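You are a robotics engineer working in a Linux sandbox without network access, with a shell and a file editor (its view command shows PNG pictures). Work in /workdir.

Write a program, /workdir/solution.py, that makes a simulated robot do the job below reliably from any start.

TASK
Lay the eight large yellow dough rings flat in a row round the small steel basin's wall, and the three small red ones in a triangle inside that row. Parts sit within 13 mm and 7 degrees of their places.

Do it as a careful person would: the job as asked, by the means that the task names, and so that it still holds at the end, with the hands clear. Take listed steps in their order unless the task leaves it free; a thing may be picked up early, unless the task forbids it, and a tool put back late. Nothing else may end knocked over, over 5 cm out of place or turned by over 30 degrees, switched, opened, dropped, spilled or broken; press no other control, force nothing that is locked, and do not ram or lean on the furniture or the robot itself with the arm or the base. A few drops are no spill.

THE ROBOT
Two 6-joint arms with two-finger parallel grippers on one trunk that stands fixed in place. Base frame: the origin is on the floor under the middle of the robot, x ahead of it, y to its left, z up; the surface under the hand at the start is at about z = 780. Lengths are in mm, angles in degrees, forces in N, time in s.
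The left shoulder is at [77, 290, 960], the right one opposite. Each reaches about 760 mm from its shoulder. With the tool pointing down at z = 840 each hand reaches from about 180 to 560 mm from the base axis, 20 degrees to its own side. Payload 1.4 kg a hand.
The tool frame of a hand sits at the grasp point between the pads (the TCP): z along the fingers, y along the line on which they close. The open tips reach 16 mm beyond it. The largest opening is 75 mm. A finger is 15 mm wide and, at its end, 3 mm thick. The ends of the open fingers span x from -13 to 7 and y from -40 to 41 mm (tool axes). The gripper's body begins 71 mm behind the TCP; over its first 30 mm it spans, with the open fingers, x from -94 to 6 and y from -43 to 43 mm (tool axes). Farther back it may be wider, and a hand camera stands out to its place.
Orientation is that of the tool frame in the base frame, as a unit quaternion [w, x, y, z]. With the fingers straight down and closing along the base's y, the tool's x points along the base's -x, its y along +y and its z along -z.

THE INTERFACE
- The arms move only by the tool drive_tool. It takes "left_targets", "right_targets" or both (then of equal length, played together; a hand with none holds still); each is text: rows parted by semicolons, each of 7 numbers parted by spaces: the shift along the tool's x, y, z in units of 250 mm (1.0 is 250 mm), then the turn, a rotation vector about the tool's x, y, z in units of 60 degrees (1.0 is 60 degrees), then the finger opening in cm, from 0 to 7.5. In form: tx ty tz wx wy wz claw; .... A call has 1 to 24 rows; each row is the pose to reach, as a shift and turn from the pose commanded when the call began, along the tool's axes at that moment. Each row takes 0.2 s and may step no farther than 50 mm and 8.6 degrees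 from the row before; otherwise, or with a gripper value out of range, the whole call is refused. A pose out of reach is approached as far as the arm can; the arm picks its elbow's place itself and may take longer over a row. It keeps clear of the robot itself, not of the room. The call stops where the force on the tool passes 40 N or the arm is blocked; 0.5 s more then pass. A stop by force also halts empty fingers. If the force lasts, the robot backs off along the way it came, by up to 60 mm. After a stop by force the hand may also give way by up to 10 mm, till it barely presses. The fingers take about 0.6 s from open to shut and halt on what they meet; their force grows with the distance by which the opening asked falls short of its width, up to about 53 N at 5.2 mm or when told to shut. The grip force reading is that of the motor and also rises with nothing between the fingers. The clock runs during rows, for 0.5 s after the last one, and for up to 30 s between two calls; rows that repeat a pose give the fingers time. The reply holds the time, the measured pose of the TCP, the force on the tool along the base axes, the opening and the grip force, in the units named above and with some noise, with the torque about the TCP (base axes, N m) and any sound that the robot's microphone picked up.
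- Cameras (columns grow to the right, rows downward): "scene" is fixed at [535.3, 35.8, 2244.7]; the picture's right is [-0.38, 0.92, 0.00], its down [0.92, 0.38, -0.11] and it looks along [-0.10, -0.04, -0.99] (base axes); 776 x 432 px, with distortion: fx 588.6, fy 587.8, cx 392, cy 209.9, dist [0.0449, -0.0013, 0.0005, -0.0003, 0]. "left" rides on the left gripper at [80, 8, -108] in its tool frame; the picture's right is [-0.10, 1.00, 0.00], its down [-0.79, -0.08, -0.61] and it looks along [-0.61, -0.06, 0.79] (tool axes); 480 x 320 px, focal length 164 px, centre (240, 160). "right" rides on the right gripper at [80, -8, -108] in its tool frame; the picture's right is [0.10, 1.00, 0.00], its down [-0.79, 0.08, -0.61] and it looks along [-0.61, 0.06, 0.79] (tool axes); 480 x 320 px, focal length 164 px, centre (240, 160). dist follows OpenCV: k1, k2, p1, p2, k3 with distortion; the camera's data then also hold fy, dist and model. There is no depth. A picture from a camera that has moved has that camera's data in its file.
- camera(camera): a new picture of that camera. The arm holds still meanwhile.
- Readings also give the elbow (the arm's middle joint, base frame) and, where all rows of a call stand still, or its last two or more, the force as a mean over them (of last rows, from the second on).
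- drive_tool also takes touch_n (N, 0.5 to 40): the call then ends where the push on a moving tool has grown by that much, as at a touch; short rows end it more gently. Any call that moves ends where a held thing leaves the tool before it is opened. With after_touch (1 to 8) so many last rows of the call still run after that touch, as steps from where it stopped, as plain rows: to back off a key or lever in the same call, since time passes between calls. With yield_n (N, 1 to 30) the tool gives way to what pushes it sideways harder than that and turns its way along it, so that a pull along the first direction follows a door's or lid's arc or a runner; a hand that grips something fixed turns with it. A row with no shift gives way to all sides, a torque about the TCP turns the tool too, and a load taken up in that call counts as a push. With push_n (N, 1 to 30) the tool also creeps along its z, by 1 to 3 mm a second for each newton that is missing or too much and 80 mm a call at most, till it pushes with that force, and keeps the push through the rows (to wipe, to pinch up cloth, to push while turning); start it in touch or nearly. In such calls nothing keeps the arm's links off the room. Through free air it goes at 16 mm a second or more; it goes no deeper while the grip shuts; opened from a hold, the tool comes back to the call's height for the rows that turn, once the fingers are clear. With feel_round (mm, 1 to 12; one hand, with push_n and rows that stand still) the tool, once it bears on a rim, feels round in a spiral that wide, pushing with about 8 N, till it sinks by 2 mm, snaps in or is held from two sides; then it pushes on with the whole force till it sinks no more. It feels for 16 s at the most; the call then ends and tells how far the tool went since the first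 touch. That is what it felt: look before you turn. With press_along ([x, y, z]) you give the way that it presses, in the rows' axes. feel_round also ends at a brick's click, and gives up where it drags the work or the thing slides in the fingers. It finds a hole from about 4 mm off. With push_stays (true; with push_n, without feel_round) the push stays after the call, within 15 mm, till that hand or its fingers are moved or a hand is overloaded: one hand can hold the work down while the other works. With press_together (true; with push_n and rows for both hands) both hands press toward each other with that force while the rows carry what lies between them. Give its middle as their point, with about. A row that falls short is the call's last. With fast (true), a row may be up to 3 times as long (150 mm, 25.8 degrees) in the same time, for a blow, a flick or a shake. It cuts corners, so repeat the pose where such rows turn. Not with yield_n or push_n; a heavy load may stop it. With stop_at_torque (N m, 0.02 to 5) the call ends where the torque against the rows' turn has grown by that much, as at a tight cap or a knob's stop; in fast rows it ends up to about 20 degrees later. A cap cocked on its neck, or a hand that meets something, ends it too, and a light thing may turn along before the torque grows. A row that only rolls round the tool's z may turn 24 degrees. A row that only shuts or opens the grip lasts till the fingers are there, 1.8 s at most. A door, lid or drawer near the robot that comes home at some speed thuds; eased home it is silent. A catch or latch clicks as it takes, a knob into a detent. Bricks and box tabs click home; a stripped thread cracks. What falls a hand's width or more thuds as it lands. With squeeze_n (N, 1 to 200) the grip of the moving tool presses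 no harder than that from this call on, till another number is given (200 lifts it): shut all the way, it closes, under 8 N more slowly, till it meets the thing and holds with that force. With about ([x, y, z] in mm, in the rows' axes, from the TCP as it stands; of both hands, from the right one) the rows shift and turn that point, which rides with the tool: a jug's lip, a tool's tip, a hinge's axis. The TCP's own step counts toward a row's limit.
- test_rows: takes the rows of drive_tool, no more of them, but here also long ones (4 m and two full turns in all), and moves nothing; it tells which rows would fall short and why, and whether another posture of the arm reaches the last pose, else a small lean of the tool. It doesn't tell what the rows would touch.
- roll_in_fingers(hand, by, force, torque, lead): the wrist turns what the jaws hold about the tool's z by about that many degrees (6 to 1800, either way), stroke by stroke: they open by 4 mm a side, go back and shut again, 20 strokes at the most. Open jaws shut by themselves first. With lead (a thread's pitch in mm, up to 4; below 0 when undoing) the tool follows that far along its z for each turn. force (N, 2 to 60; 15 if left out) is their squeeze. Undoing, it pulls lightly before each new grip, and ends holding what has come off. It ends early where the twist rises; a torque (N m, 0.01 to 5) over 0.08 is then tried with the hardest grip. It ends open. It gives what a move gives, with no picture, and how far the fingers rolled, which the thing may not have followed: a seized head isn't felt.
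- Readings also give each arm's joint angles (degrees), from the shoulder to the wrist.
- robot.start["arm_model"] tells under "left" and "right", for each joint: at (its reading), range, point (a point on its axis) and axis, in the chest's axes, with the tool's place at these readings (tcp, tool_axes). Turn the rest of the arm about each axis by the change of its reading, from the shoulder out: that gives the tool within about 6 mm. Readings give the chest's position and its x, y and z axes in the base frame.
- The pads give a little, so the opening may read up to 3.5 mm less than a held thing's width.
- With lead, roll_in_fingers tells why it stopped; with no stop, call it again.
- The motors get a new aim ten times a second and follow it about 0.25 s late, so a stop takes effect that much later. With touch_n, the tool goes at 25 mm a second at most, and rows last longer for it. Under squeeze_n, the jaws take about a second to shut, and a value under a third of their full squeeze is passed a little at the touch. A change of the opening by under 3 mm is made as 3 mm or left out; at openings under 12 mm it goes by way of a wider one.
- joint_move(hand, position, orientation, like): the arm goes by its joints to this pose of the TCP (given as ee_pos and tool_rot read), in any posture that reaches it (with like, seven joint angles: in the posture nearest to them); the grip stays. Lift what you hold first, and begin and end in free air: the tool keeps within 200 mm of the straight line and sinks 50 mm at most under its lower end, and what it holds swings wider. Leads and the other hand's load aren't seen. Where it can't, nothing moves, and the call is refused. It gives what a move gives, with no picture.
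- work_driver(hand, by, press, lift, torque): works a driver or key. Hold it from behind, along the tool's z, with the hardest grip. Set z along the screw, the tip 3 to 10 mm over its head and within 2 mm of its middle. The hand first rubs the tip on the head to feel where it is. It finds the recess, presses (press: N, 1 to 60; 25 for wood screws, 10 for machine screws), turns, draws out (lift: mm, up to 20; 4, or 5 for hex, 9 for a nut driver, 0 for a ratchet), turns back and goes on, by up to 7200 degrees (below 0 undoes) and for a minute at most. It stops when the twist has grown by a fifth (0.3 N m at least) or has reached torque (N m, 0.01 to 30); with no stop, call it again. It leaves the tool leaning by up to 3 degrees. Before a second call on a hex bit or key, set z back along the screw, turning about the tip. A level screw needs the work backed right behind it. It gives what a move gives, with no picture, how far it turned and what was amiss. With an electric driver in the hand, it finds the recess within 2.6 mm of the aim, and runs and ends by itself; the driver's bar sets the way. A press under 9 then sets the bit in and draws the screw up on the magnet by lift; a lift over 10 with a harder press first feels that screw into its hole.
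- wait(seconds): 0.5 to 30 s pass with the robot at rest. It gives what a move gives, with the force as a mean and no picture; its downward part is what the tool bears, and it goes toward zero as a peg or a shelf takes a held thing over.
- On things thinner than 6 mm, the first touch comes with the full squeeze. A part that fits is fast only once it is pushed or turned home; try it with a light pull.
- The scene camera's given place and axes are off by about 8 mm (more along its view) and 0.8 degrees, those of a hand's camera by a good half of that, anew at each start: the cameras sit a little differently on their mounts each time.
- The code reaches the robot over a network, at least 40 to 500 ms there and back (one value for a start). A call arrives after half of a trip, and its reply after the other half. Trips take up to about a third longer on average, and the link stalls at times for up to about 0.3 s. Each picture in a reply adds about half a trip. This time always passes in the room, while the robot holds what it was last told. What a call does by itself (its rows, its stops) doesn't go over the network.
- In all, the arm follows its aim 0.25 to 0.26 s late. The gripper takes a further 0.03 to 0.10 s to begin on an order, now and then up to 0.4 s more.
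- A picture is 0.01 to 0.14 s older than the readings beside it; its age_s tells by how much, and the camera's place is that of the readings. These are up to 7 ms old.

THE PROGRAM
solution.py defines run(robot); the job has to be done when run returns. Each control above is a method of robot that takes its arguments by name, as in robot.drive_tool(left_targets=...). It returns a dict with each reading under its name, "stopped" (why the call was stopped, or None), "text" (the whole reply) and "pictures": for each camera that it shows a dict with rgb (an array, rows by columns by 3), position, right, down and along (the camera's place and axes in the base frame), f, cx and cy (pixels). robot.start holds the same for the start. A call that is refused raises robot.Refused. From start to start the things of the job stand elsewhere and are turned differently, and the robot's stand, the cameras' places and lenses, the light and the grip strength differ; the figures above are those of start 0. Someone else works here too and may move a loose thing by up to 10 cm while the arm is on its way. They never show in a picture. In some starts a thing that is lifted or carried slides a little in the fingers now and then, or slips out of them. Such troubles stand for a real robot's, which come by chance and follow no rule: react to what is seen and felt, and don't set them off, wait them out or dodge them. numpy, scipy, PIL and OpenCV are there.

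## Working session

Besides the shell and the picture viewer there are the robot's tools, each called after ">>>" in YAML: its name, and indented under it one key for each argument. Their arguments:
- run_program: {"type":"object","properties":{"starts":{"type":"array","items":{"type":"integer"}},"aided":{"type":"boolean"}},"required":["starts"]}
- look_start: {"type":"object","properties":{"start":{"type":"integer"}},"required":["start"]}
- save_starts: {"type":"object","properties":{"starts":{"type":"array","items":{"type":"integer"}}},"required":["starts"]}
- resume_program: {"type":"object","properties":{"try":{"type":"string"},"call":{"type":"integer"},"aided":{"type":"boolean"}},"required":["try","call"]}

Start 0 reads:
clock: 0.0
left_ee_pos: [304.7, 132.5, 999.7]
left_tool_rot: [0.001, 0.009, 1.0, -0.007]
left_wrist_force: [0.4, 0.4, 0.1]
left_wrist_torque: [0.01, -0.01, 0.0]
left_gripper_width: 74.9
left_gripper_force: 0.1
left_joint angles: [29.9, 13.3, 0.0, 85.1, 81.1, 89.3, 28.9]
left_elbow: [129.9, 260.1, 1216.9]
right_ee_pos: [310.1, -120.9, 1000.5]
right_tool_rot: [0.003, -0.008, 1.0, 0.01]
right_wrist_force: [0.1, -0.8, -0.1]
right_wrist_torque: [0.05, -0.01, 0.05]
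right_gripper_width: 74.9
right_gripper_force: 0.0
right_joint angles: [31.1, 15.4, 0.0, 82.3, 81.4, 89.2, 30.2]
right_elbow: [136.9, -253.1, 1215.1]
chest position: [0.2, -0.0, 960.0]
chest axes: [[1.0, -0.0002, 0.0], [0.0002, 1.0, 0.0], [0.0, 0.0, 1.0]]
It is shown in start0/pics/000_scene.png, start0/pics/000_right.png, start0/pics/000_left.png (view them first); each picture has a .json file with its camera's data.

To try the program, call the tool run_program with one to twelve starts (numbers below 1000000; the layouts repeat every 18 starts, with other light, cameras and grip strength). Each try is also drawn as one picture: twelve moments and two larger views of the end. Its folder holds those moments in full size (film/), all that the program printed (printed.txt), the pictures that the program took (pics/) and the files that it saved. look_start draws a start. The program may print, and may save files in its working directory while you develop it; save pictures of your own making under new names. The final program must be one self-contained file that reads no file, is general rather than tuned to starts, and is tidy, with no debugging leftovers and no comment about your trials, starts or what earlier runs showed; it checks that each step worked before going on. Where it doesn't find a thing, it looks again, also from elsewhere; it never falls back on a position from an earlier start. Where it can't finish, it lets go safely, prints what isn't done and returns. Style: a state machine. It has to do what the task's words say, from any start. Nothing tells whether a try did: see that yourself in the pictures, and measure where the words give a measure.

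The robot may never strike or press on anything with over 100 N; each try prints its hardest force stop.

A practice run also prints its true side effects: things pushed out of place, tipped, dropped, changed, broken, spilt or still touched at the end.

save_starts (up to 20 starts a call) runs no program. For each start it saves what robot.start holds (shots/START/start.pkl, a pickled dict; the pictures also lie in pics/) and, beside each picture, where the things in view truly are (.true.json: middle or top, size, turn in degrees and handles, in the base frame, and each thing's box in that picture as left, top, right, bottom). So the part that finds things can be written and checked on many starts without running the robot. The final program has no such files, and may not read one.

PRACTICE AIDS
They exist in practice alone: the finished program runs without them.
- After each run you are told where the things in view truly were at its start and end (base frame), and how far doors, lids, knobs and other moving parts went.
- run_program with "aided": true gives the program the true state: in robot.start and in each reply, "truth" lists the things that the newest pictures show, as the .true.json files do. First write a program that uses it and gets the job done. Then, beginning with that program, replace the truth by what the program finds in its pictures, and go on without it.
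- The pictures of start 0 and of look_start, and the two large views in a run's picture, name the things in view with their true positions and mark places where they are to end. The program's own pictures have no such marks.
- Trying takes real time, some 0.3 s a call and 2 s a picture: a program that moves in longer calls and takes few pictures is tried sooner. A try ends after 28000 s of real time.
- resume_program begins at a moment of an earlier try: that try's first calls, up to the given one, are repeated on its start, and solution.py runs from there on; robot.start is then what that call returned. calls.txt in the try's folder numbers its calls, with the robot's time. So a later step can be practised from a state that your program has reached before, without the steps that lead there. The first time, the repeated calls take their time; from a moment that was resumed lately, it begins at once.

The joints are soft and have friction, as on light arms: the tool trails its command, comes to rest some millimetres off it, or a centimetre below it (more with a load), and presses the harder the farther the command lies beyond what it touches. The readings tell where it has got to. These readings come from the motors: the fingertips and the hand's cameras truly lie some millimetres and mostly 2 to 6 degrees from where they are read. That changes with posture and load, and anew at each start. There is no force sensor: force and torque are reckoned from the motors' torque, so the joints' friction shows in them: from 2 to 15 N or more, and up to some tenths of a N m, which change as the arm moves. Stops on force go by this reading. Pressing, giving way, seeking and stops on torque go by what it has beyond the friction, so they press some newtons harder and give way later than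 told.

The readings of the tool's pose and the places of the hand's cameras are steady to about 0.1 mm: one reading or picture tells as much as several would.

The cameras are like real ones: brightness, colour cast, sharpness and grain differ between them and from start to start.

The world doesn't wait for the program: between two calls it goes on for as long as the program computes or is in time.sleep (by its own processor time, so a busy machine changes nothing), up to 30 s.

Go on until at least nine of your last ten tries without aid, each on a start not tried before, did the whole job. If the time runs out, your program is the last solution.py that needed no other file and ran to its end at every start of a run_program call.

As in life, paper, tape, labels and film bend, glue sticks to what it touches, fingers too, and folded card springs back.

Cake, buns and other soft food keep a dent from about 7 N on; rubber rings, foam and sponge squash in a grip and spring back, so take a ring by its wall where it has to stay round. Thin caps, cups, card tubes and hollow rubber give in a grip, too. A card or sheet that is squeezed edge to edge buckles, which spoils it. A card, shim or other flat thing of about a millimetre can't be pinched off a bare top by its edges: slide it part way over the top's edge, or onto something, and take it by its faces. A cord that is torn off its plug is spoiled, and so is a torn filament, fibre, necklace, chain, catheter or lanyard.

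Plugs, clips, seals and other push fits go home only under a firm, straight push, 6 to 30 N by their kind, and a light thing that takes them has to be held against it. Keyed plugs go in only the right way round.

```bash
cd /workdir; ls -laR . | head -50; for f in start0/pics/*.json; do echo $f; cat $f; echo; done; nproc; free -g; python3 -V
```

```text
.:
total 16
drwxr-xr-x  4 agent agent 4096 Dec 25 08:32 .
drwxr-xr-x 22 root  root  4096 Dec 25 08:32 ..
drwxr-xr-x  2 agent agent 4096 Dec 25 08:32 pics
drwxr-xr-x  3 agent agent 4096 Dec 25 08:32 start0

./pics:
total 8
drwxr-xr-x 2 agent agent 4096 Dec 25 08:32 .
drwxr-xr-x 4 agent agent 4096 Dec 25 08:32 ..

./start0:
total 12
drwxr-xr-x 3 agent agent 4096 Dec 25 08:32 .
drwxr-xr-x 4 agent agent 4096 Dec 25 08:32 ..
drwxr-xr-x 2 agent agent 4096 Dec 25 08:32 pics

./start0/pics:
total 968
drwxr-xr-x 2 agent agent   4096 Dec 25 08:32 .
drwxr-xr-x 3 agent agent   4096 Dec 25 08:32 ..
-rw-r--r-- 1 agent agent    195 Jan  1  1970 000_left.json
-rw-r--r-- 1 agent agent 243871 Jan  1  1970 000_left.png
-rw-r--r-- 1 agent agent    195 Jan  1  1970 000_right.json
-rw-r--r-- 1 agent agent 225246 Jan  1  1970 000_right.png
-rw-r--r-- 1 agent agent    273 Jan  1  1970 000_scene.json
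-rw-r--r-- 1 agent agent 495761 Jan  1  1970 000_scene.png
start0/pics/000_left.json
{"position": [224.2, 143.0, 1106.7], "right": [0.114, 0.9934, -0.0138], "down": [0.7842, -0.0815, 0.6151], "along": [0.61, -0.0809, -0.7883], "f": 164.0, "cx": 240.0, "cy": 160.0, "age_s": 0.127}
start0/pics/000_right.json
{"position": [230.0, -131.7, 1108.5], "right": [-0.1128, 0.9935, 0.0196], "down": [0.7809, 0.0764, 0.62], "along": [0.6144, 0.0853, -0.7843], "f": 164.0, "cx": 240.0, "cy": 160.0, "age_s": 0.139}
start0/pics/000_scene.json
{"position": [535.3, 35.8, 2244.7], "right": [-0.3826, 0.9239, 0.0], "down": [0.9184, 0.3803, -0.1094], "along": [-0.1011, -0.0419, -0.994], "f": 588.6, "cx": 392.0, "cy": 209.9, "fy": 587.8, "dist": [0.0449, -0.0013, 0.0005, -0.0003, 0], "model": "radial", "age_s": 0.125}
2
               total        used        free      shared  buff/cache   available
Mem:               3           0           3           0           0           3
Swap:              0           0           0
Python 3.13.15
```

View /workdir/start0/pics/000_scene.png

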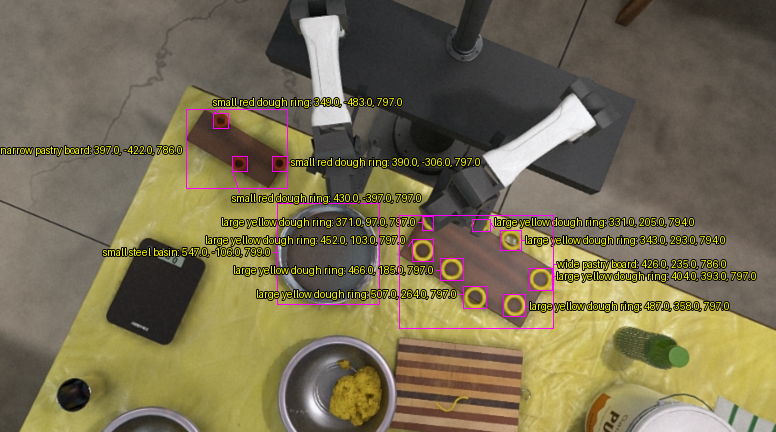

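View /workdir/start0/pics/000_right.png

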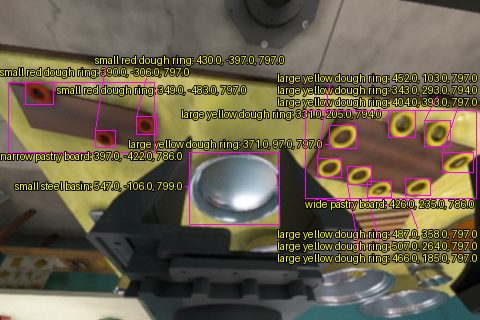

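View /workdir/start0/pics/000_left.png

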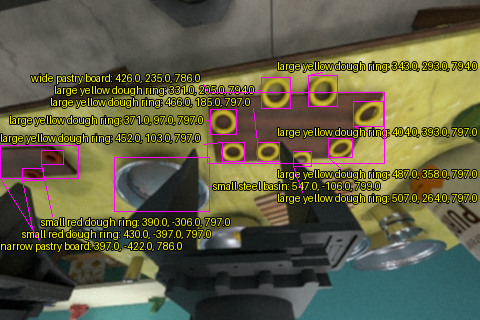

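>>> save_starts:
  starts: [0,1,2,3,4,5,6,7,8,9,10,11,12,13,14,15,16,17]

```text
shots/0: start.pkl, pics/000_scene.true.json, pics/000_right.true.json, pics/000_left.true.json
shots/1: start.pkl, pics/000_scene.true.json, pics/000_right.true.json, pics/000_left.true.json
shots/2: start.pkl, pics/000_scene.true.json, pics/000_right.true.json, pics/000_left.true.json
shots/3: start.pkl, pics/000_scene.true.json, pics/000_right.true.json, pics/000_left.true.json
shots/4: start.pkl, pics/000_scene.true.json, pics/000_right.true.json, pics/000_left.true.json
shots/5: start.pkl, pics/000_scene.true.json, pics/000_right.true.json, pics/000_left.true.json
shots/6: start.pkl, pics/000_scene.true.json, pics/000_right.true.json, pics/000_left.true.json
shots/7: start.pkl, pics/000_scene.true.json, pics/000_right.true.json, pics/000_left.true.json
shots/8: start.pkl, pics/000_scene.true.json, pics/000_right.true.json, pics/000_left.true.json
shots/9: start.pkl, pics/000_scene.true.json, pics/000_right.true.json, pics/000_left.true.json
shots/10: start.pkl, pics/000_scene.true.json, pics/000_right.true.json, pics/000_left.true.json
shots/11: start.pkl, pics/000_scene.true.json, pics/000_right.true.json, pics/000_left.true.json
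shots/12: start.pkl, pics/000_scene.true.json, pics/000_right.true.json, pics/000_left.true.json
shots/13: start.pkl, pics/000_scene.true.json, pics/000_right.true.json, pics/000_left.true.json
shots/14: start.pkl, pics/000_scene.true.json, pics/000_right.true.json, pics/000_left.true.json
shots/15: start.pkl, pics/000_scene.true.json, pics/000_right.true.json, pics/000_left.true.json
shots/16: start.pkl, pics/000_scene.true.json, pics/000_right.true.json, pics/000_left.true.json
shots/17: start.pkl, pics/000_scene.true.json, pics/000_right.true.json, pics/000_left.true.json
```

>>> look_start:
  start: 1

```text
clock: 0.0
left_ee_pos: [258.6, 472.0, 996.7]
left_tool_rot: [-0.002, -0.008, 1.0, -0.001]
left_wrist_force: [-0.3, 0.3, -0.1]
left_wrist_torque: [0.0, 0.01, 0.02]
left_gripper_width: 75.0
left_gripper_force: 0.0
left_joint angles: [-35.4, 5.8, 0.0, 94.7, 79.7, 90.1, -34.5]
left_elbow: [98.0, 327.0, 1222.9]
right_ee_pos: [299.8, -143.5, 1000.9]
right_tool_rot: [0.002, -0.008, 1.0, 0.01]
right_wrist_force: [0.2, -0.4, 0.1]
right_wrist_torque: [0.02, -0.03, 0.04]
right_gripper_width: 75.0
right_gripper_force: 0.2
right_joint angles: [28.5, 11.0, 0.0, 87.7, 80.6, 89.1, 27.6]
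right_elbow: [122.0, -265.9, 1218.9]
chest position: [-0.0, -0.1, 960.0]
chest axes: [[1.0, -0.0002, 0.0], [0.0002, 1.0, 0.0], [0.0, 0.0, 1.0]]
pictures: runs/002_start1/pics/000_scene.png, runs/002_start1/pics/000_right.png, runs/002_start1/pics/000_left.png
```

```bash
cd /workdir; ls -R shots/0; cat shots/0/pics/000_scene.true.json; python3 -c "
import pickle
s=pickle.load(open('shots/0/start.pkl','rb'))
for k,v in s.items():
    if k=='pictures':
        for c,p in v.items(): print(c,{a:(b if a!='rgb' else b.shape) for a,b in p.items()})
    else: print(k,repr(v))
"
```

```text
shots/0:
pics
start.pkl

shots/0/pics:
000_left.json
000_left.png
000_left.true.json
000_right.json
000_right.png
000_right.true.json
000_scene.json
000_scene.png
000_scene.true.json
{"time_s": 0.0, "things": [{"name": "small steel basin", "centre": [547.0, -106.0, 799.0], "size": [243.0, 243.0, 38.0], "yaw": -87.0, "tilt": 0, "foot_top_z": [780.0, 817.0], "box": [277, 203, 379, 304]}, {"name": "large yellow dough ring", "centre": [404.0, 393.0, 797.0], "size": [54.0, 54.0, 10.0], "yaw": 47.0, "tilt": 0, "foot_top_z": [792.0, 802.0], "box": [529, 268, 552, 290]}, {"name": "large yellow dough ring", "centre": [343.0, 293.0, 794.0], "size": [54.0, 54.0, 10.0], "yaw": 155.0, "tilt": 24, "foot_top_z": [776.0, 812.0], "box": [500, 230, 521, 250]}, {"name": "large yellow dough ring", "centre": [331.0, 205.0, 794.0], "size": [54.0, 54.0, 10.0], "yaw": 128.0, "tilt": 24, "foot_top_z": [774.0, 814.0], "box": [472, 219, 490, 231]}, {"name": "large yellow dough ring", "centre": [371.0, 97.0, 797.0], "size": [54.0, 54.0, 10.0], "yaw": 178.0, "tilt": 0, "foot_top_z": [792.0, 802.0], "box": [422, 216, 433, 230]}, {"name": "large yellow dough ring", "centre": [487.0, 358.0, 797.0], "size": [54.0, 54.0, 10.0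], "yaw": 84.0, "tilt": 0, "foot_top_z": [792.0, 802.0], "box": [503, 294, 525, 316]}, {"name": "large yellow dough ring", "centre": [507.0, 264.0, 797.0], "size": [54.0, 54.0, 10.0], "yaw": -55.0, "tilt": 0, "foot_top_z": [792.0, 802.0], "box": [463, 286, 486, 308]}, {"name": "large yellow dough ring", "centre": [466.0, 185.0, 797.0], "size": [54.0, 54.0, 10.0], "yaw": -21.0, "tilt": 0, "foot_top_z": [792.0, 802.0], "box": [440, 258, 463, 280]}, {"name": "large yellow dough ring", "centre": [452.0, 103.0, 797.0], "size": [54.0, 54.0, 10.0], "yaw": -82.0, "tilt": 0, "foot_top_z": [792.0, 802.0], "box": [412, 239, 433, 261]}, {"name": "small red dough ring", "centre": [390.0, -306.0, 797.0], "size": [38.0, 38.0, 10.0], "yaw": -104.0, "tilt": 0, "foot_top_z": [792.0, 802.0], "box": [272, 156, 287, 171]}, {"name": "small red dough ring", "centre": [430.0, -397.0, 797.0], "size": [38.0, 38.0, 10.0], "yaw": -13.0, "tilt": 0, "foot_top_z": [792.0, 802.0], "box": [232, 156, 247, 171]}, {"name": "small red dough ring", "centre": [349.0, -483.0, 797.0], "size": [38.0, 38.0, 10.0], "yaw": -48.0, "tilt": 0, "foot_top_z": [792.0, 802.0], "box": [213, 113, 228, 128]}, {"name": "wide pastry board", "centre": [426.0, 235.0, 786.0], "size": [345.0, 165.0, 12.0], "yaw": -98.0, "tilt": 0, "foot_top_z": [780.0, 792.0], "box": [399, 215, 553, 328]}, {"name": "narrow pastry board", "centre": [397.0, -422.0, 786.0], "size": [240.0, 90.0, 12.0], "yaw": -98.0, "tilt": 0, "foot_top_z": [780.0, 792.0], "box": [186, 109, 287, 188]}]}stopped None
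text 'clock: 0.0\nleft_ee_pos: [304.7, 132.5, 999.7]\nleft_tool_rot: [0.001, 0.009, 1.0, -0.007]\nleft_wrist_force: [0.4, 0.4, 0.1]\nleft_wrist_torque: [0.01, -0.01, 0.0]\nleft_gripper_width: 74.9\nleft_gripper_force: 0.1\nleft_joint angles: [29.9, 13.3, 0.0, 85.1, 81.1, 89.3, 28.9]\nleft_elbow: [129.9, 260.1, 1216.9]\nright_ee_pos: [310.1, -120.9, 1000.5]\nright_tool_rot: [0.003, -0.008, 1.0, 0.01]\nright_wrist_force: [0.1, -0.8, -0.1]\nright_wrist_torque: [0.05, -0.01, 0.05]\nright_gripper_width: 74.9\nright_gripper_force: 0.0\nright_joint angles: [31.1, 15.4, 0.0, 82.3, 81.4, 89.2, 30.2]\nright_elbow: [136.9, -253.1, 1215.1]\nchest position: [0.2, -0.0, 960.0]\nchest axes: [[1.0, -0.0002, 0.0], [0.0002, 1.0, 0.0], [0.0, 0.0, 1.0]]'
clock 0.0
left_ee_pos [304.7, 132.5, 999.7]
left_tool_rot [0.001, 0.009, 1.0, -0.007]
left_wrist_force [0.4, 0.4, 0.1]
left_wrist_torque [0.01, -0.01, 0.0]
left_gripper_width 74.9
left_gripper_force 0.1
left_joint angles [29.9, 13.3, 0.0, 85.1, 81.1, 89.3, 28.9]
left_elbow [129.9, 260.1, 1216.9]
right_ee_pos [310.1, -120.9, 1000.5]
right_tool_rot [0.003, -0.008, 1.0, 0.01]
right_wrist_force [0.1, -0.8, -0.1]
right_wrist_torque [0.05, -0.01, 0.05]
right_gripper_width 74.9
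right_gripper_force 0.0
right_joint angles [31.1, 15.4, 0.0, 82.3, 81.4, 89.2, 30.2]
right_elbow [136.9, -253.1, 1215.1]
chest position [0.2, -0.0, 960.0]
chest axes [[1.0, -0.0002, 0.0], [0.0002, 1.0, 0.0], [0.0, 0.0, 1.0]]
scene {'position': array([ 535.3,   35.8, 2244.7]), 'right': array([-0.3826,  0.9239,  0.    ]), 'down': array([ 0.9184,  0.3803, -0.1094]), 'along': array([-0.1011, -0.0419, -0.994 ]), 'f': 588.6, 'cx': 392.0, 'cy': 209.9, 'fy': 587.8, 'dist': array([ 0.0449, -0.0013,  0.0005, -0.0003,  0.    ]), 'model': 'radial', 'age_s': 0.125, 'rgb': (432, 776, 3)}
right {'position': array([ 230. , -131.7, 1108.5]), 'right': array([-0.1128,  0.9935,  0.0196]), 'down': array([0.7809, 0.0764, 0.62  ]), 'along': array([ 0.6144,  0.0853, -0.7843]), 'f': 164.0, 'cx': 240.0, 'cy': 160.0, 'age_s': 0.139, 'rgb': (320, 480, 3)}
left {'position': array([ 224.2,  143. , 1106.7]), 'right': array([ 0.114 ,  0.9934, -0.0138]), 'down': array([ 0.7842, -0.0815,  0.6151]), 'along': array([ 0.61  , -0.0809, -0.7883]), 'f': 164.0, 'cx': 240.0, 'cy': 160.0, 'age_s': 0.127, 'rgb': (320, 480, 3)}
arm_model {'left': {'at': [29.88, 13.33, 0.0, 85.14, 81.07, 89.31, 28.93], 'range': [[-148.0, 173.0], [-88.0, 118.0], [0.0, 0.0], [2.0, 175.0], [-88.0, 88.0], [2.0, 178.0], [-118.0, 118.0]], 'point': [[60.0, 300.0, -40.9], [77.3, 290.0, 0.0], [77.3, 290.0, 0.0], [130.1, 259.7, 256.9], [347.9, 134.5, 280.1], [382.6, 114.6, 206.4], [348.4, 133.8, 170.8]], 'axis': [[0.0, 0.0, -1.0], [0.4982, 0.867, 0.0], [0.0, 0.0, 0.0], [0.4982, 0.867, 0.0], [0.4982, 0.867, 0.0], [0.867, -0.4982, 0.0079], [-0.0008, 0.0144, 0.9999]], 'slides': [False, False, False, False, False, False, False], 'tcp': [304.5, 132.6, 39.8], 'tool_axes': [[-0.9999, 0.0166, -0.0011], [0.0167, 0.9998, -0.0144], [0.0008, -0.0144, -0.9999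]]}, 'right': {'at': [31.07, 15.41, 0.0, 82.31, 81.38, 89.2, 30.2], 'range': [[-148.0, 173.0], [-88.0, 118.0], [0.0, 0.0], [2.0, 175.0], [-88.0, 88.0], [2.0, 178.0], [-118.0, 118.0]], 'point': [[60.0, -300.0, -40.9], [77.1, -289.7, 0.0], [77.1, -289.7, 0.0], [137.2, -253.5, 254.5], [352.1, -124.0, 281.1], [386.9, -103.0, 207.7], [353.3, -122.7, 171.8]], 'axis': [[0.0, 0.0, 1.0], [-0.5161, 0.8565, 0.0], [0.0, 0.0, 0.0], [-0.5161, 0.8565, 0.0], [-0.5161, 0.8565, 0.0], [-0.8564, -0.516, -0.0156], [0.0062, 0.02, -0.9998]], 'slides': [False, False, False, False, False, False, False], 'tcp': [310.1, -120.8, 40.5], 'tool_axes': [[-0.9999, -0.0153, -0.0065], [-0.0154, 0.9997, 0.0199], [0.0062, 0.02, -0.9998]]}}
```

View /workdir/runs/002_start1/pics/000_scene.png

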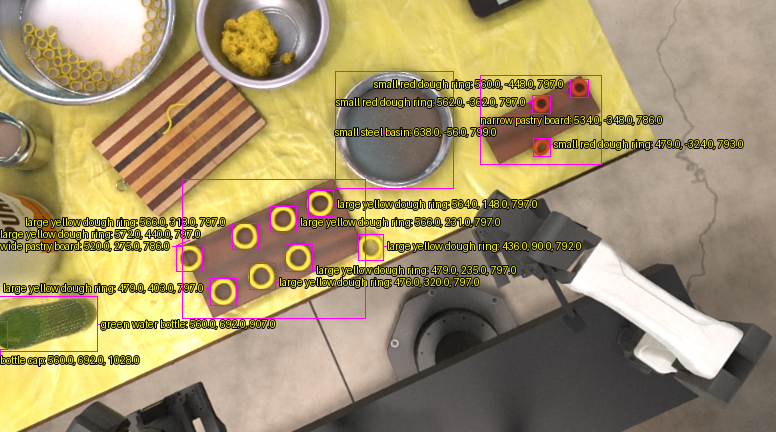

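```bash
cd /workdir; cat > /tmp/a.py <<'E'
import pickle,json,numpy as np
from PIL import Image
for s in range(18):
    st=pickle.load(open(f'shots/{s}/start.pkl','rb'))
    T={}
    for c in ['scene','left','right']:
        for t in json.load(open(f'shots/{s}/pics/000_{c}.true.json'))['things']:
            T[(t['name'],tuple(t['centre']))]=t
    p=st['pictures']['scene']
    print('---',s,'L',st['left_ee_pos'],'R',st['right_ee_pos'],'cam',p['position'],p['along'],round(p['f']),p['rgb'].shape, st['chest position'])
    for k,t in sorted(T.items()):
        if 'ring' in k[0]: print('   ',t['name'][:9],t['centre'],t['size'],t['tilt'],t['foot_top_z']) if t['tilt'] or abs(t['centre'][2]-797)>1 else None
        else: print('  ',t['name'],t['centre'],t['size'],t['yaw'],t['tilt'])
    ys=np.array([k[1] for k in T if 'yellow' in k[0]]); rs=np.array([k[1] for k in T if 'red' in k[0]])
    print('   n',len(ys),len(rs),ys.min(0),ys.max(0),rs.min(0),rs.max(0))
for g in range(3):
    im=Image.new('RGB',(776*2,432*3))
    for i in range(6):
        st=pickle.load(open(f'shots/{g*6+i}/start.pkl','rb'))
        im.paste(Image.fromarray(st['pictures']['scene']['rgb']),((i%2)*776,(i//2)*432))
    im.save(f'/tmp/m{g}.png')
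E
python3 /tmp/a.py
```

```text
--- 0 L [304.7, 132.5, 999.7] R [310.1, -120.9, 1000.5] cam [ 535.3   35.8 2244.7] [-0.1011 -0.0419 -0.994 ] 589 (432, 776, 3) [0.2, -0.0, 960.0]
    large yel [331.0, 205.0, 794.0] [54.0, 54.0, 10.0] 24 [774.0, 814.0]
    large yel [343.0, 293.0, 794.0] [54.0, 54.0, 10.0] 24 [776.0, 812.0]
   narrow pastry board [397.0, -422.0, 786.0] [240.0, 90.0, 12.0] -98.0 0
   small steel basin [547.0, -106.0, 799.0] [243.0, 243.0, 38.0] -87.0 0
   wide pastry board [426.0, 235.0, 786.0] [345.0, 165.0, 12.0] -98.0 0
   n 8 3 [331.  97. 794.] [507. 393. 797.] [ 349. -483.  797.] [ 430. -306.  797.]
--- 1 L [258.6, 472.0, 996.7] R [299.8, -143.5, 1000.9] cam [ 415.7   34.6 1931.2] [ 0.0473 -0.0221 -0.9986] 538 (432, 776, 3) [-0.0, -0.1, 960.0]
   bottle cap [560.0, 692.0, 1028.0] [41.0, 41.0, 19.0] -90.0 0
   green water bottle [560.0, 692.0, 907.0] [73.0, 71.0, 254.0] -90.0 0
    large yel [436.0, 90.0, 792.0] [54.0, 54.0, 10.0] 17 [777.0, 806.0]
   narrow pastry board [534.0, -348.0, 786.0] [240.0, 90.0, 12.0] -87.0 0
    small red [479.0, -324.0, 793.0] [38.0, 38.0, 10.0] 32 [776.0, 809.0]
   small steel basin [638.0, -56.0, 799.0] [243.0, 243.0, 38.0] -88.0 0
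   wide pastry board [520.0, 275.0, 786.0] [345.0, 165.0, 12.0] -90.0 0
   n 8 3 [436.  90. 792.] [572. 440. 797.] [ 479. -448.  793.] [ 562. -324.  797.]
--- 2 L [282.3, 422.7, 999.0] R [308.3, -248.2, 1000.5] cam [ 483.5   -4.4 1928.1] [-0.0906 -0.1152 -0.9892] 389 (432, 776, 3) [-0.1, -0.1, 959.9]
   bottle cap [510.0, 592.0, 1028.0] [41.0, 41.0, 19.0] -90.0 0
   green water bottle [510.0, 592.0, 907.0] [73.0, 71.0, 254.0] -90.0 0
    large yel [383.0, 325.0, 793.0] [54.0, 54.0, 10.0] 19 [776.0, 810.0]
    large yel [516.0, 352.0, 796.0] [54.0, 54.0, 10.0] 30 [775.0, 817.0]
    large yel [562.0, 233.0, 795.0] [54.0, 54.0, 10.0] 27 [774.0, 817.0]
   narrow pastry board [471.0, -420.0, 786.0] [240.0, 90.0, 12.0] -87.0 0
    small red [486.0, -545.0, 793.0] [38.0, 38.0, 10.0] 37 [775.0, 811.0]
   small steel basin [559.0, -148.0, 799.0] [243.0, 243.0, 38.0] -3.0 0
   wide pastry board [472.0, 179.0, 786.0] [345.0, 165.0, 12.0] -93.0 0
   n 8 3 [383.  29. 793.] [562. 352. 797.] [ 466. -545.  793.] [ 497. -394.  797.]
--- 3 L [309.1, 124.2, 999.9] R [294.3, -155.6, 1024.0] cam [ 485.6  -82.8 1907.3] [-0.1553  0.0011 -0.9879] 589 (432, 776, 3) [-0.1, -0.0, 960.1]
    large yel [305.0, 276.0, 796.0] [54.0, 54.0, 10.0] 28 [774.0, 817.0]
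    large yel [463.0, 90.0, 793.0] [54.0, 54.0, 10.0] 20 [776.0, 809.0]
   narrow pastry board [351.0, -428.0, 786.0] [240.0, 90.0, 12.0] -84.0 0
    small red [484.0, -385.0, 785.0] [38.0, 38.0, 10.0] 0 [780.0, 790.0]
   small steel basin [439.0, -159.0, 799.0] [243.0, 243.0, 38.0] -89.0 0
   striped board [672.0, 259.0, 788.0] [306.0, 210.0, 16.0] -73.0 0
   wide pastry board [385.0, 223.0, 786.0] [345.0, 165.0, 12.0] -98.0 0
   n 8 3 [287.  90. 793.] [465. 362. 797.] [ 335. -543.  785.] [ 484. -360.  797.]
--- 4 L [280.7, 429.6, 996.7] R [314.4, -238.8, 1000.5] cam [ 625.3 -225.8 1864.5] [-0.3523  0.1367 -0.9259] 532 (432, 776, 3) [0.2, 0.2, 960.0]
   bottle cap [360.0, 592.0, 1028.0] [41.0, 41.0, 19.0] -90.0 0
   green water bottle [360.0, 592.0, 907.0] [73.0, 71.0, 254.0] -90.0 0
    large yel [243.0, 354.0, 794.0] [54.0, 54.0, 10.0] 23 [776.0, 812.0]
    large yel [389.0, 47.0, 796.0] [54.0, 54.0, 10.0] 29 [775.0, 816.0]
    large yel [395.0, 358.0, 793.0] [54.0, 54.0, 10.0] 20 [776.0, 809.0]
    large yel [404.0, 221.0, 794.0] [54.0, 54.0, 10.0] 22 [776.0, 811.0]
   narrow pastry board [292.0, -442.0, 786.0] [240.0, 90.0, 12.0] -88.0 0
    small red [339.0, -358.0, 795.0] [38.0, 38.0, 10.0] 47 [772.0, 818.0]
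    small red [343.0, -472.0, 795.0] [38.0, 38.0, 10.0] 46 [772.0, 818.0]
   small steel basin [390.0, -143.0, 799.0] [243.0, 243.0, 38.0] 6.0 0
   wide pastry board [310.0, 185.0, 786.0] [345.0, 165.0, 12.0] -93.0 0
   n 8 3 [236.  47. 793.] [404. 358. 797.] [ 321. -554.  795.] [ 343. -358.  797.]
--- 5 L [304.0, 136.8, 1001.0] R [261.9, -457.9, 996.8] cam [ 807.   153.5 2174.6] [-0.3341 -0.1461 -0.9312] 589 (432, 776, 3) [0.1, -0.2, 959.9]
   narrow pastry board [426.0, -409.0, 786.0] [240.0, 90.0, 12.0] -114.0 0
   small steel basin [455.0, -65.0, 799.0] [243.0, 243.0, 38.0] -87.0 0
   wide pastry board [441.0, 257.0, 786.0] [345.0, 165.0, 12.0] -87.0 0
   n 8 3 [391. 114. 797.] [517. 389. 797.] [ 352. -506.  797.] [ 421. -356.  797.]
--- 6 L [323.6, 233.4, 998.9] R [265.9, -43.8, 1001.1] cam [ 726.3  273.6 2145.4] [-0.3394 -0.1757 -0.9241] 589 (432, 776, 3) [-0.1, -0.2, 960.0]Traceback (most recent call last):
  File "/tmp/a.py", line 13, in <module>
    else: print('  ',t['name'],t['centre'],t['size'],t['yaw'],t['tilt'])
                                           ~^^^^^^^^
KeyError: 'size'
```

View /tmp/m0.png

```text
The path /tmp/m0.png does not exist. Please provide a valid path.
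```

View /tmp/m1.png

```text
The path /tmp/m1.png does not exist. Please provide a valid path.
```

View /tmp/m2.png

```text
The path /tmp/m2.png does not exist. Please provide a valid path.
```

```bash
cd /workdir; sed -i "s/t\['centre'\],t\['size'\],t\['yaw'\],t\['tilt'\])/t['centre'],t.get('size'),t.get('yaw'),t.get('tilt'))/" /tmp/a.py; python3 /tmp/a.py | sed -n '/--- 6/,$p'
```

```text
--- 6 L [323.6, 233.4, 998.9] R [265.9, -43.8, 1001.1] cam [ 726.3  273.6 2145.4] [-0.3394 -0.1757 -0.9241] 589 (432, 776, 3) [-0.1, -0.2, 960.0]
   dough scrap [676.0, 83.0, 794.0] None None None
    large yel [224.0, 156.0, 794.0] [54.0, 54.0, 10.0] 22 [779.0, 808.0]
    large yel [405.0, 170.0, 795.0] [54.0, 54.0, 10.0] 26 [776.0, 813.0]
    large yel [405.0, 421.0, 793.0] [54.0, 54.0, 10.0] 21 [775.0, 811.0]
   narrow pastry board [288.0, -323.0, 786.0] [240.0, 90.0, 12.0] -95.0 0
    small red [352.0, -257.0, 791.0] [38.0, 38.0, 10.0] 25 [776.0, 806.0]
   small steel basin [376.0, -44.0, 799.0] [243.0, 243.0, 38.0] -95.0 0
   striped board [622.0, 359.0, 788.0] [306.0, 210.0, 16.0] -73.0 0
   wide pastry board [314.0, 291.0, 786.0] [345.0, 165.0, 12.0] -89.0 0
   n 8 3 [224. 156. 793.] [405. 451. 797.] [ 278. -422.  791.] [ 352. -257.  797.]
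--- 7 L [311.8, 125.4, 1000.2] R [309.7, -122.2, 1000.5] cam [ 560.5  196.4 2226. ] [-0.192  -0.1972 -0.9614] 545 (432, 776, 3) [-0.1, 0.1, 960.0]
    large yel [273.0, 215.0, 793.0] [54.0, 54.0, 10.0] 20 [775.0, 811.0]
    large yel [443.0, 85.0, 793.0] [54.0, 54.0, 10.0] 20 [777.0, 808.0]
   narrow pastry board [355.0, -375.0, 786.0] [240.0, 90.0, 12.0] -90.0 0
    small red [296.0, -387.0, 791.0] [38.0, 38.0, 10.0] 24 [777.0, 805.0]
    small red [398.0, -500.0, 792.0] [38.0, 38.0, 10.0] 30 [776.0, 808.0]
   small steel basin [466.0, -108.0, 799.0] [243.0, 243.0, 38.0] -93.0 0
   wide pastry board [375.0, 247.0, 786.0] [345.0, 165.0, 12.0] -100.0 0
   n 8 3 [273.  85. 793.] [443. 400. 797.] [ 296. -500.  791.] [ 398. -307.  797.]
--- 8 L [272.7, 444.7, 997.0] R [308.2, -144.1, 1004.8] cam [ 658.8  233.5 1868.7] [-0.2117 -0.2243 -0.9512] 513 (432, 776, 3) [-0.0, 0.1, 960.0]
   bottle cap [510.0, 592.0, 1028.0] [41.0, 41.0, 19.0] -90.0 0
   green water bottle [510.0, 592.0, 907.0] [73.0, 71.0, 254.0] -90.0 0
    large yel [548.0, 350.0, 796.0] [54.0, 54.0, 10.0] 28 [778.0, 814.0]
   narrow pastry board [450.0, -427.0, 786.0] [240.0, 90.0, 12.0] -83.0 0
    small red [467.0, -552.0, 794.0] [38.0, 38.0, 10.0] 39 [775.0, 813.0]
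   small steel basin [565.0, -131.0, 799.0] [243.0, 243.0, 38.0] -88.0 0
   wide pastry board [470.0, 199.0, 786.0] [345.0, 165.0, 12.0] -87.0 0
   n 8 3 [387.  43. 796.] [552. 350. 797.] [ 407. -552.  794.] [ 467. -335.  797.]
--- 9 L [276.2, 445.2, 997.0] R [283.0, -177.4, 999.2] cam [ 334.5    3.1 1928.2] [ 0.0741 -0.0499 -0.996 ] 554 (432, 776, 3) [0.1, -0.1, 960.1]
   bottle cap [560.0, 592.0, 1028.0] [41.0, 41.0, 19.0] -90.0 0
   green water bottle [560.0, 592.0, 907.0] [73.0, 71.0, 254.0] -90.0 0
   narrow pastry board [514.0, -425.0, 786.0] [240.0, 90.0, 12.0] -117.0 0
   small steel basin [552.0, -143.0, 799.0] [243.0, 243.0, 38.0] -89.0 0
   wide pastry board [507.0, 186.0, 786.0] [345.0, 165.0, 12.0] -91.0 0
   n 8 3 [463.  30. 797.] [561. 355. 797.] [ 446. -516.  797.] [ 539. -323.  797.]
--- 10 L [310.0, 129.9, 1000.2] R [282.4, -178.3, 999.0] cam [ 600.4  103.7 1875.7] [-0.1426 -0.1185 -0.9827] 538 (432, 776, 3) [-0.1, 0.0, 959.9]
    large yel [547.0, 355.0, 792.0] [54.0, 54.0, 10.0] 18 [777.0, 807.0]
    large yel [552.0, 269.0, 794.0] [54.0, 54.0, 10.0] 24 [775.0, 814.0]
   narrow pastry board [466.0, -453.0, 786.0] [240.0, 90.0, 12.0] -88.0 0
   small steel basin [501.0, -150.0, 799.0] [243.0, 243.0, 38.0] -90.0 0
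   wide pastry board [466.0, 178.0, 786.0] [345.0, 165.0, 12.0] -89.0 0
   n 8 3 [420.  29. 792.] [552. 355. 797.] [ 430. -518.  797.] [ 499. -350.  797.]
--- 11 L [249.4, 478.7, 996.1] R [309.6, -121.9, 1000.7] cam [ 493.    34.7 1905. ] [-0.109   0.0167 -0.9939] 589 (432, 776, 3) [-0.3, -0.1, 959.9]
   bottle cap [510.0, 692.0, 1028.0] [41.0, 41.0, 19.0] -90.0 0
   green water bottle [510.0, 692.0, 907.0] [73.0, 71.0, 254.0] -90.0 0
    large yel [374.0, 121.0, 793.0] [54.0, 54.0, 10.0] 19 [776.0, 809.0]
   narrow pastry board [444.0, -324.0, 786.0] [240.0, 90.0, 12.0] -85.0 0
    small red [509.0, -420.0, 792.0] [38.0, 38.0, 10.0] 27 [778.0, 806.0]
   small steel basin [492.0, -59.0, 799.0] [243.0, 243.0, 38.0] -88.0 0
   wide pastry board [470.0, 275.0, 786.0] [345.0, 165.0, 12.0] -90.0 0
   n 8 3 [374. 121. 793.] [547. 446. 797.] [ 416. -420.  792.] [ 509. -235.  797.]
--- 12 L [282.1, 435.4, 998.4] R [314.8, -232.4, 1000.8] cam [ 664.6  -62.5 1913.9] [-0.2045  0.0268 -0.9785] 589 (432, 776, 3) [0.0, -0.0, 960.0]
   bottle cap [560.0, 592.0, 1028.0] [41.0, 41.0, 19.0] -90.0 0
   green water bottle [560.0, 592.0, 907.0] [73.0, 71.0, 254.0] -90.0 0
   narrow pastry board [512.0, -460.0, 786.0] [240.0, 90.0, 12.0] -87.0 0
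   small steel basin [577.0, -163.0, 799.0] [243.0, 243.0, 38.0] -91.0 0
   wide pastry board [517.0, 179.0, 786.0] [345.0, 165.0, 12.0] -90.0 0
   n 8 3 [458.  26. 797.] [594. 343. 797.] [ 468. -527.  797.] [ 549. -379.  797.]
--- 13 L [322.6, 232.1, 1000.4] R [267.5, -48.2, 1001.4] cam [ 404.7  137.3 2231.8] [-0.041  -0.0375 -0.9985] 589 (432, 776, 3) [-0.1, -0.0, 960.0]
   narrow pastry board [343.0, -269.0, 786.0] [240.0, 90.0, 12.0] -105.0 0
    small red [400.0, -262.0, 793.0] [38.0, 38.0, 10.0] 32 [777.0, 809.0]
    small red [415.0, -195.0, 793.0] [38.0, 38.0, 10.0] 37 [775.0, 811.0]
   small steel basin [398.0, -1.0, 799.0] [243.0, 243.0, 38.0] 91.0 0
   striped board [672.0, 409.0, 788.0] [306.0, 210.0, 16.0] -73.0 0
   wide pastry board [382.0, 332.0, 786.0] [345.0, 165.0, 12.0] -85.0 0
   n 8 3 [297. 200. 797.] [467. 497. 797.] [ 362. -327.  793.] [ 415. -195.  797.]
--- 14 L [245.3, 479.2, 997.8] R [263.5, -84.7, 999.8] cam [ 533.5  245.6 1876. ] [-0.1483 -0.1626 -0.9755] 511 (432, 776, 3) [-0.0, 0.2, 959.9]
   bottle cap [410.0, 692.0, 1028.0] [41.0, 41.0, 19.0] -90.0 0
   green water bottle [410.0, 692.0, 907.0] [73.0, 71.0, 254.0] -90.0 0
    large yel [302.0, 459.0, 792.0] [54.0, 54.0, 10.0] 18 [777.0, 807.0]
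    large yel [460.0, 453.0, 794.0] [54.0, 54.0, 10.0] 24 [775.0, 814.0]
   narrow pastry board [359.0, -380.0, 786.0] [240.0, 90.0, 12.0] -99.0 0
    small red [303.0, -401.0, 793.0] [38.0, 38.0, 10.0] 36 [773.0, 813.0]
    small red [398.0, -455.0, 794.0] [38.0, 38.0, 10.0] 40 [773.0, 815.0]
   small steel basin [449.0, -52.0, 799.0] [243.0, 243.0, 38.0] 88.0 0
   wide pastry board [389.0, 287.0, 786.0] [345.0, 165.0, 12.0] -89.0 0
   n 8 3 [302. 158. 792.] [467. 459. 797.] [ 303. -455.  793.] [ 414. -281.  797.]
--- 15 L [276.2, 435.4, 997.4] R [301.1, -154.8, 1026.6] cam [ 669.6   54.9 1882.4] [-0.2537 -0.1102 -0.961 ] 589 (432, 776, 3) [0.0, -0.1, 959.9]
   bottle cap [460.0, 592.0, 1028.0] [41.0, 41.0, 19.0] -90.0 0
   green water bottle [460.0, 592.0, 907.0] [73.0, 71.0, 254.0] -90.0 0
    large yel [353.0, 360.0, 792.0] [54.0, 54.0, 10.0] 18 [776.0, 809.0]
   narrow pastry board [446.0, -429.0, 786.0] [240.0, 90.0, 12.0] -84.0 0
    small red [410.0, -547.0, 793.0] [38.0, 38.0, 10.0] 35 [775.0, 811.0]
   small steel basin [497.0, -150.0, 799.0] [243.0, 243.0, 38.0] 8.0 0
   wide pastry board [428.0, 178.0, 786.0] [345.0, 165.0, 12.0] -90.0 0
   n 8 3 [353.  50. 792.] [497. 360. 797.] [ 410. -547.  793.] [ 458. -326.  797.]
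--- 16 L [308.6, 129.5, 1000.2] R [304.9, -133.6, 999.1] cam [ 649.   -62.3 1878.5] [-0.298  -0.027  -0.9542] 589 (432, 776, 3) [0.1, -0.0, 960.1]
    large yel [332.0, 220.0, 795.0] [54.0, 54.0, 10.0] 25 [775.0, 815.0]
    large yel [464.0, 361.0, 793.0] [54.0, 54.0, 10.0] 20 [775.0, 810.0]
    large yel [496.0, 15.0, 795.0] [54.0, 54.0, 10.0] 26 [775.0, 816.0]
   narrow pastry board [405.0, -425.0, 786.0] [240.0, 90.0, 12.0] -90.0 0
    small red [351.0, -454.0, 792.0] [38.0, 38.0, 10.0] 31 [776.0, 809.0]
    small red [375.0, -556.0, 792.0] [38.0, 38.0, 10.0] 28 [775.0, 809.0]
   small steel basin [460.0, -150.0, 799.0] [243.0, 243.0, 38.0] -90.0 0
   wide pastry board [420.0, 175.0, 786.0] [345.0, 165.0, 12.0] -90.0 0
   n 8 3 [332.  15. 793.] [502. 361. 797.] [ 351. -556.  792.] [ 442. -320.  797.]
--- 17 L [268.3, 65.7, 1000.8] R [326.9, -266.1, 998.6] cam [ 216.9  374.3 2193.6] [-0.0095 -0.2714 -0.9624] 574 (432, 776, 3) [-0.0, 0.0, 960.1]
   kitchen scale tare button [604.0, -555.0, 799.0] None None None
    large yel [231.0, 127.0, 795.0] [54.0, 54.0, 10.0] 25 [774.0, 815.0]
    large yel [382.0, 358.0, 793.0] [54.0, 54.0, 10.0] 21 [776.0, 811.0]
   narrow pastry board [320.0, -474.0, 786.0] [240.0, 90.0, 12.0] -94.0 0
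    small red [280.0, -359.0, 793.0] [38.0, 38.0, 10.0] 37 [773.0, 813.0]
   small steel basin [360.0, -150.0, 799.0] [243.0, 243.0, 38.0] -90.0 0
   wide pastry board [320.0, 175.0, 786.0] [345.0, 165.0, 12.0] -90.0 0
   n 8 3 [231.  22. 793.] [384. 358. 797.] [ 280. -519.  793.] [ 360. -359.  797.]
```

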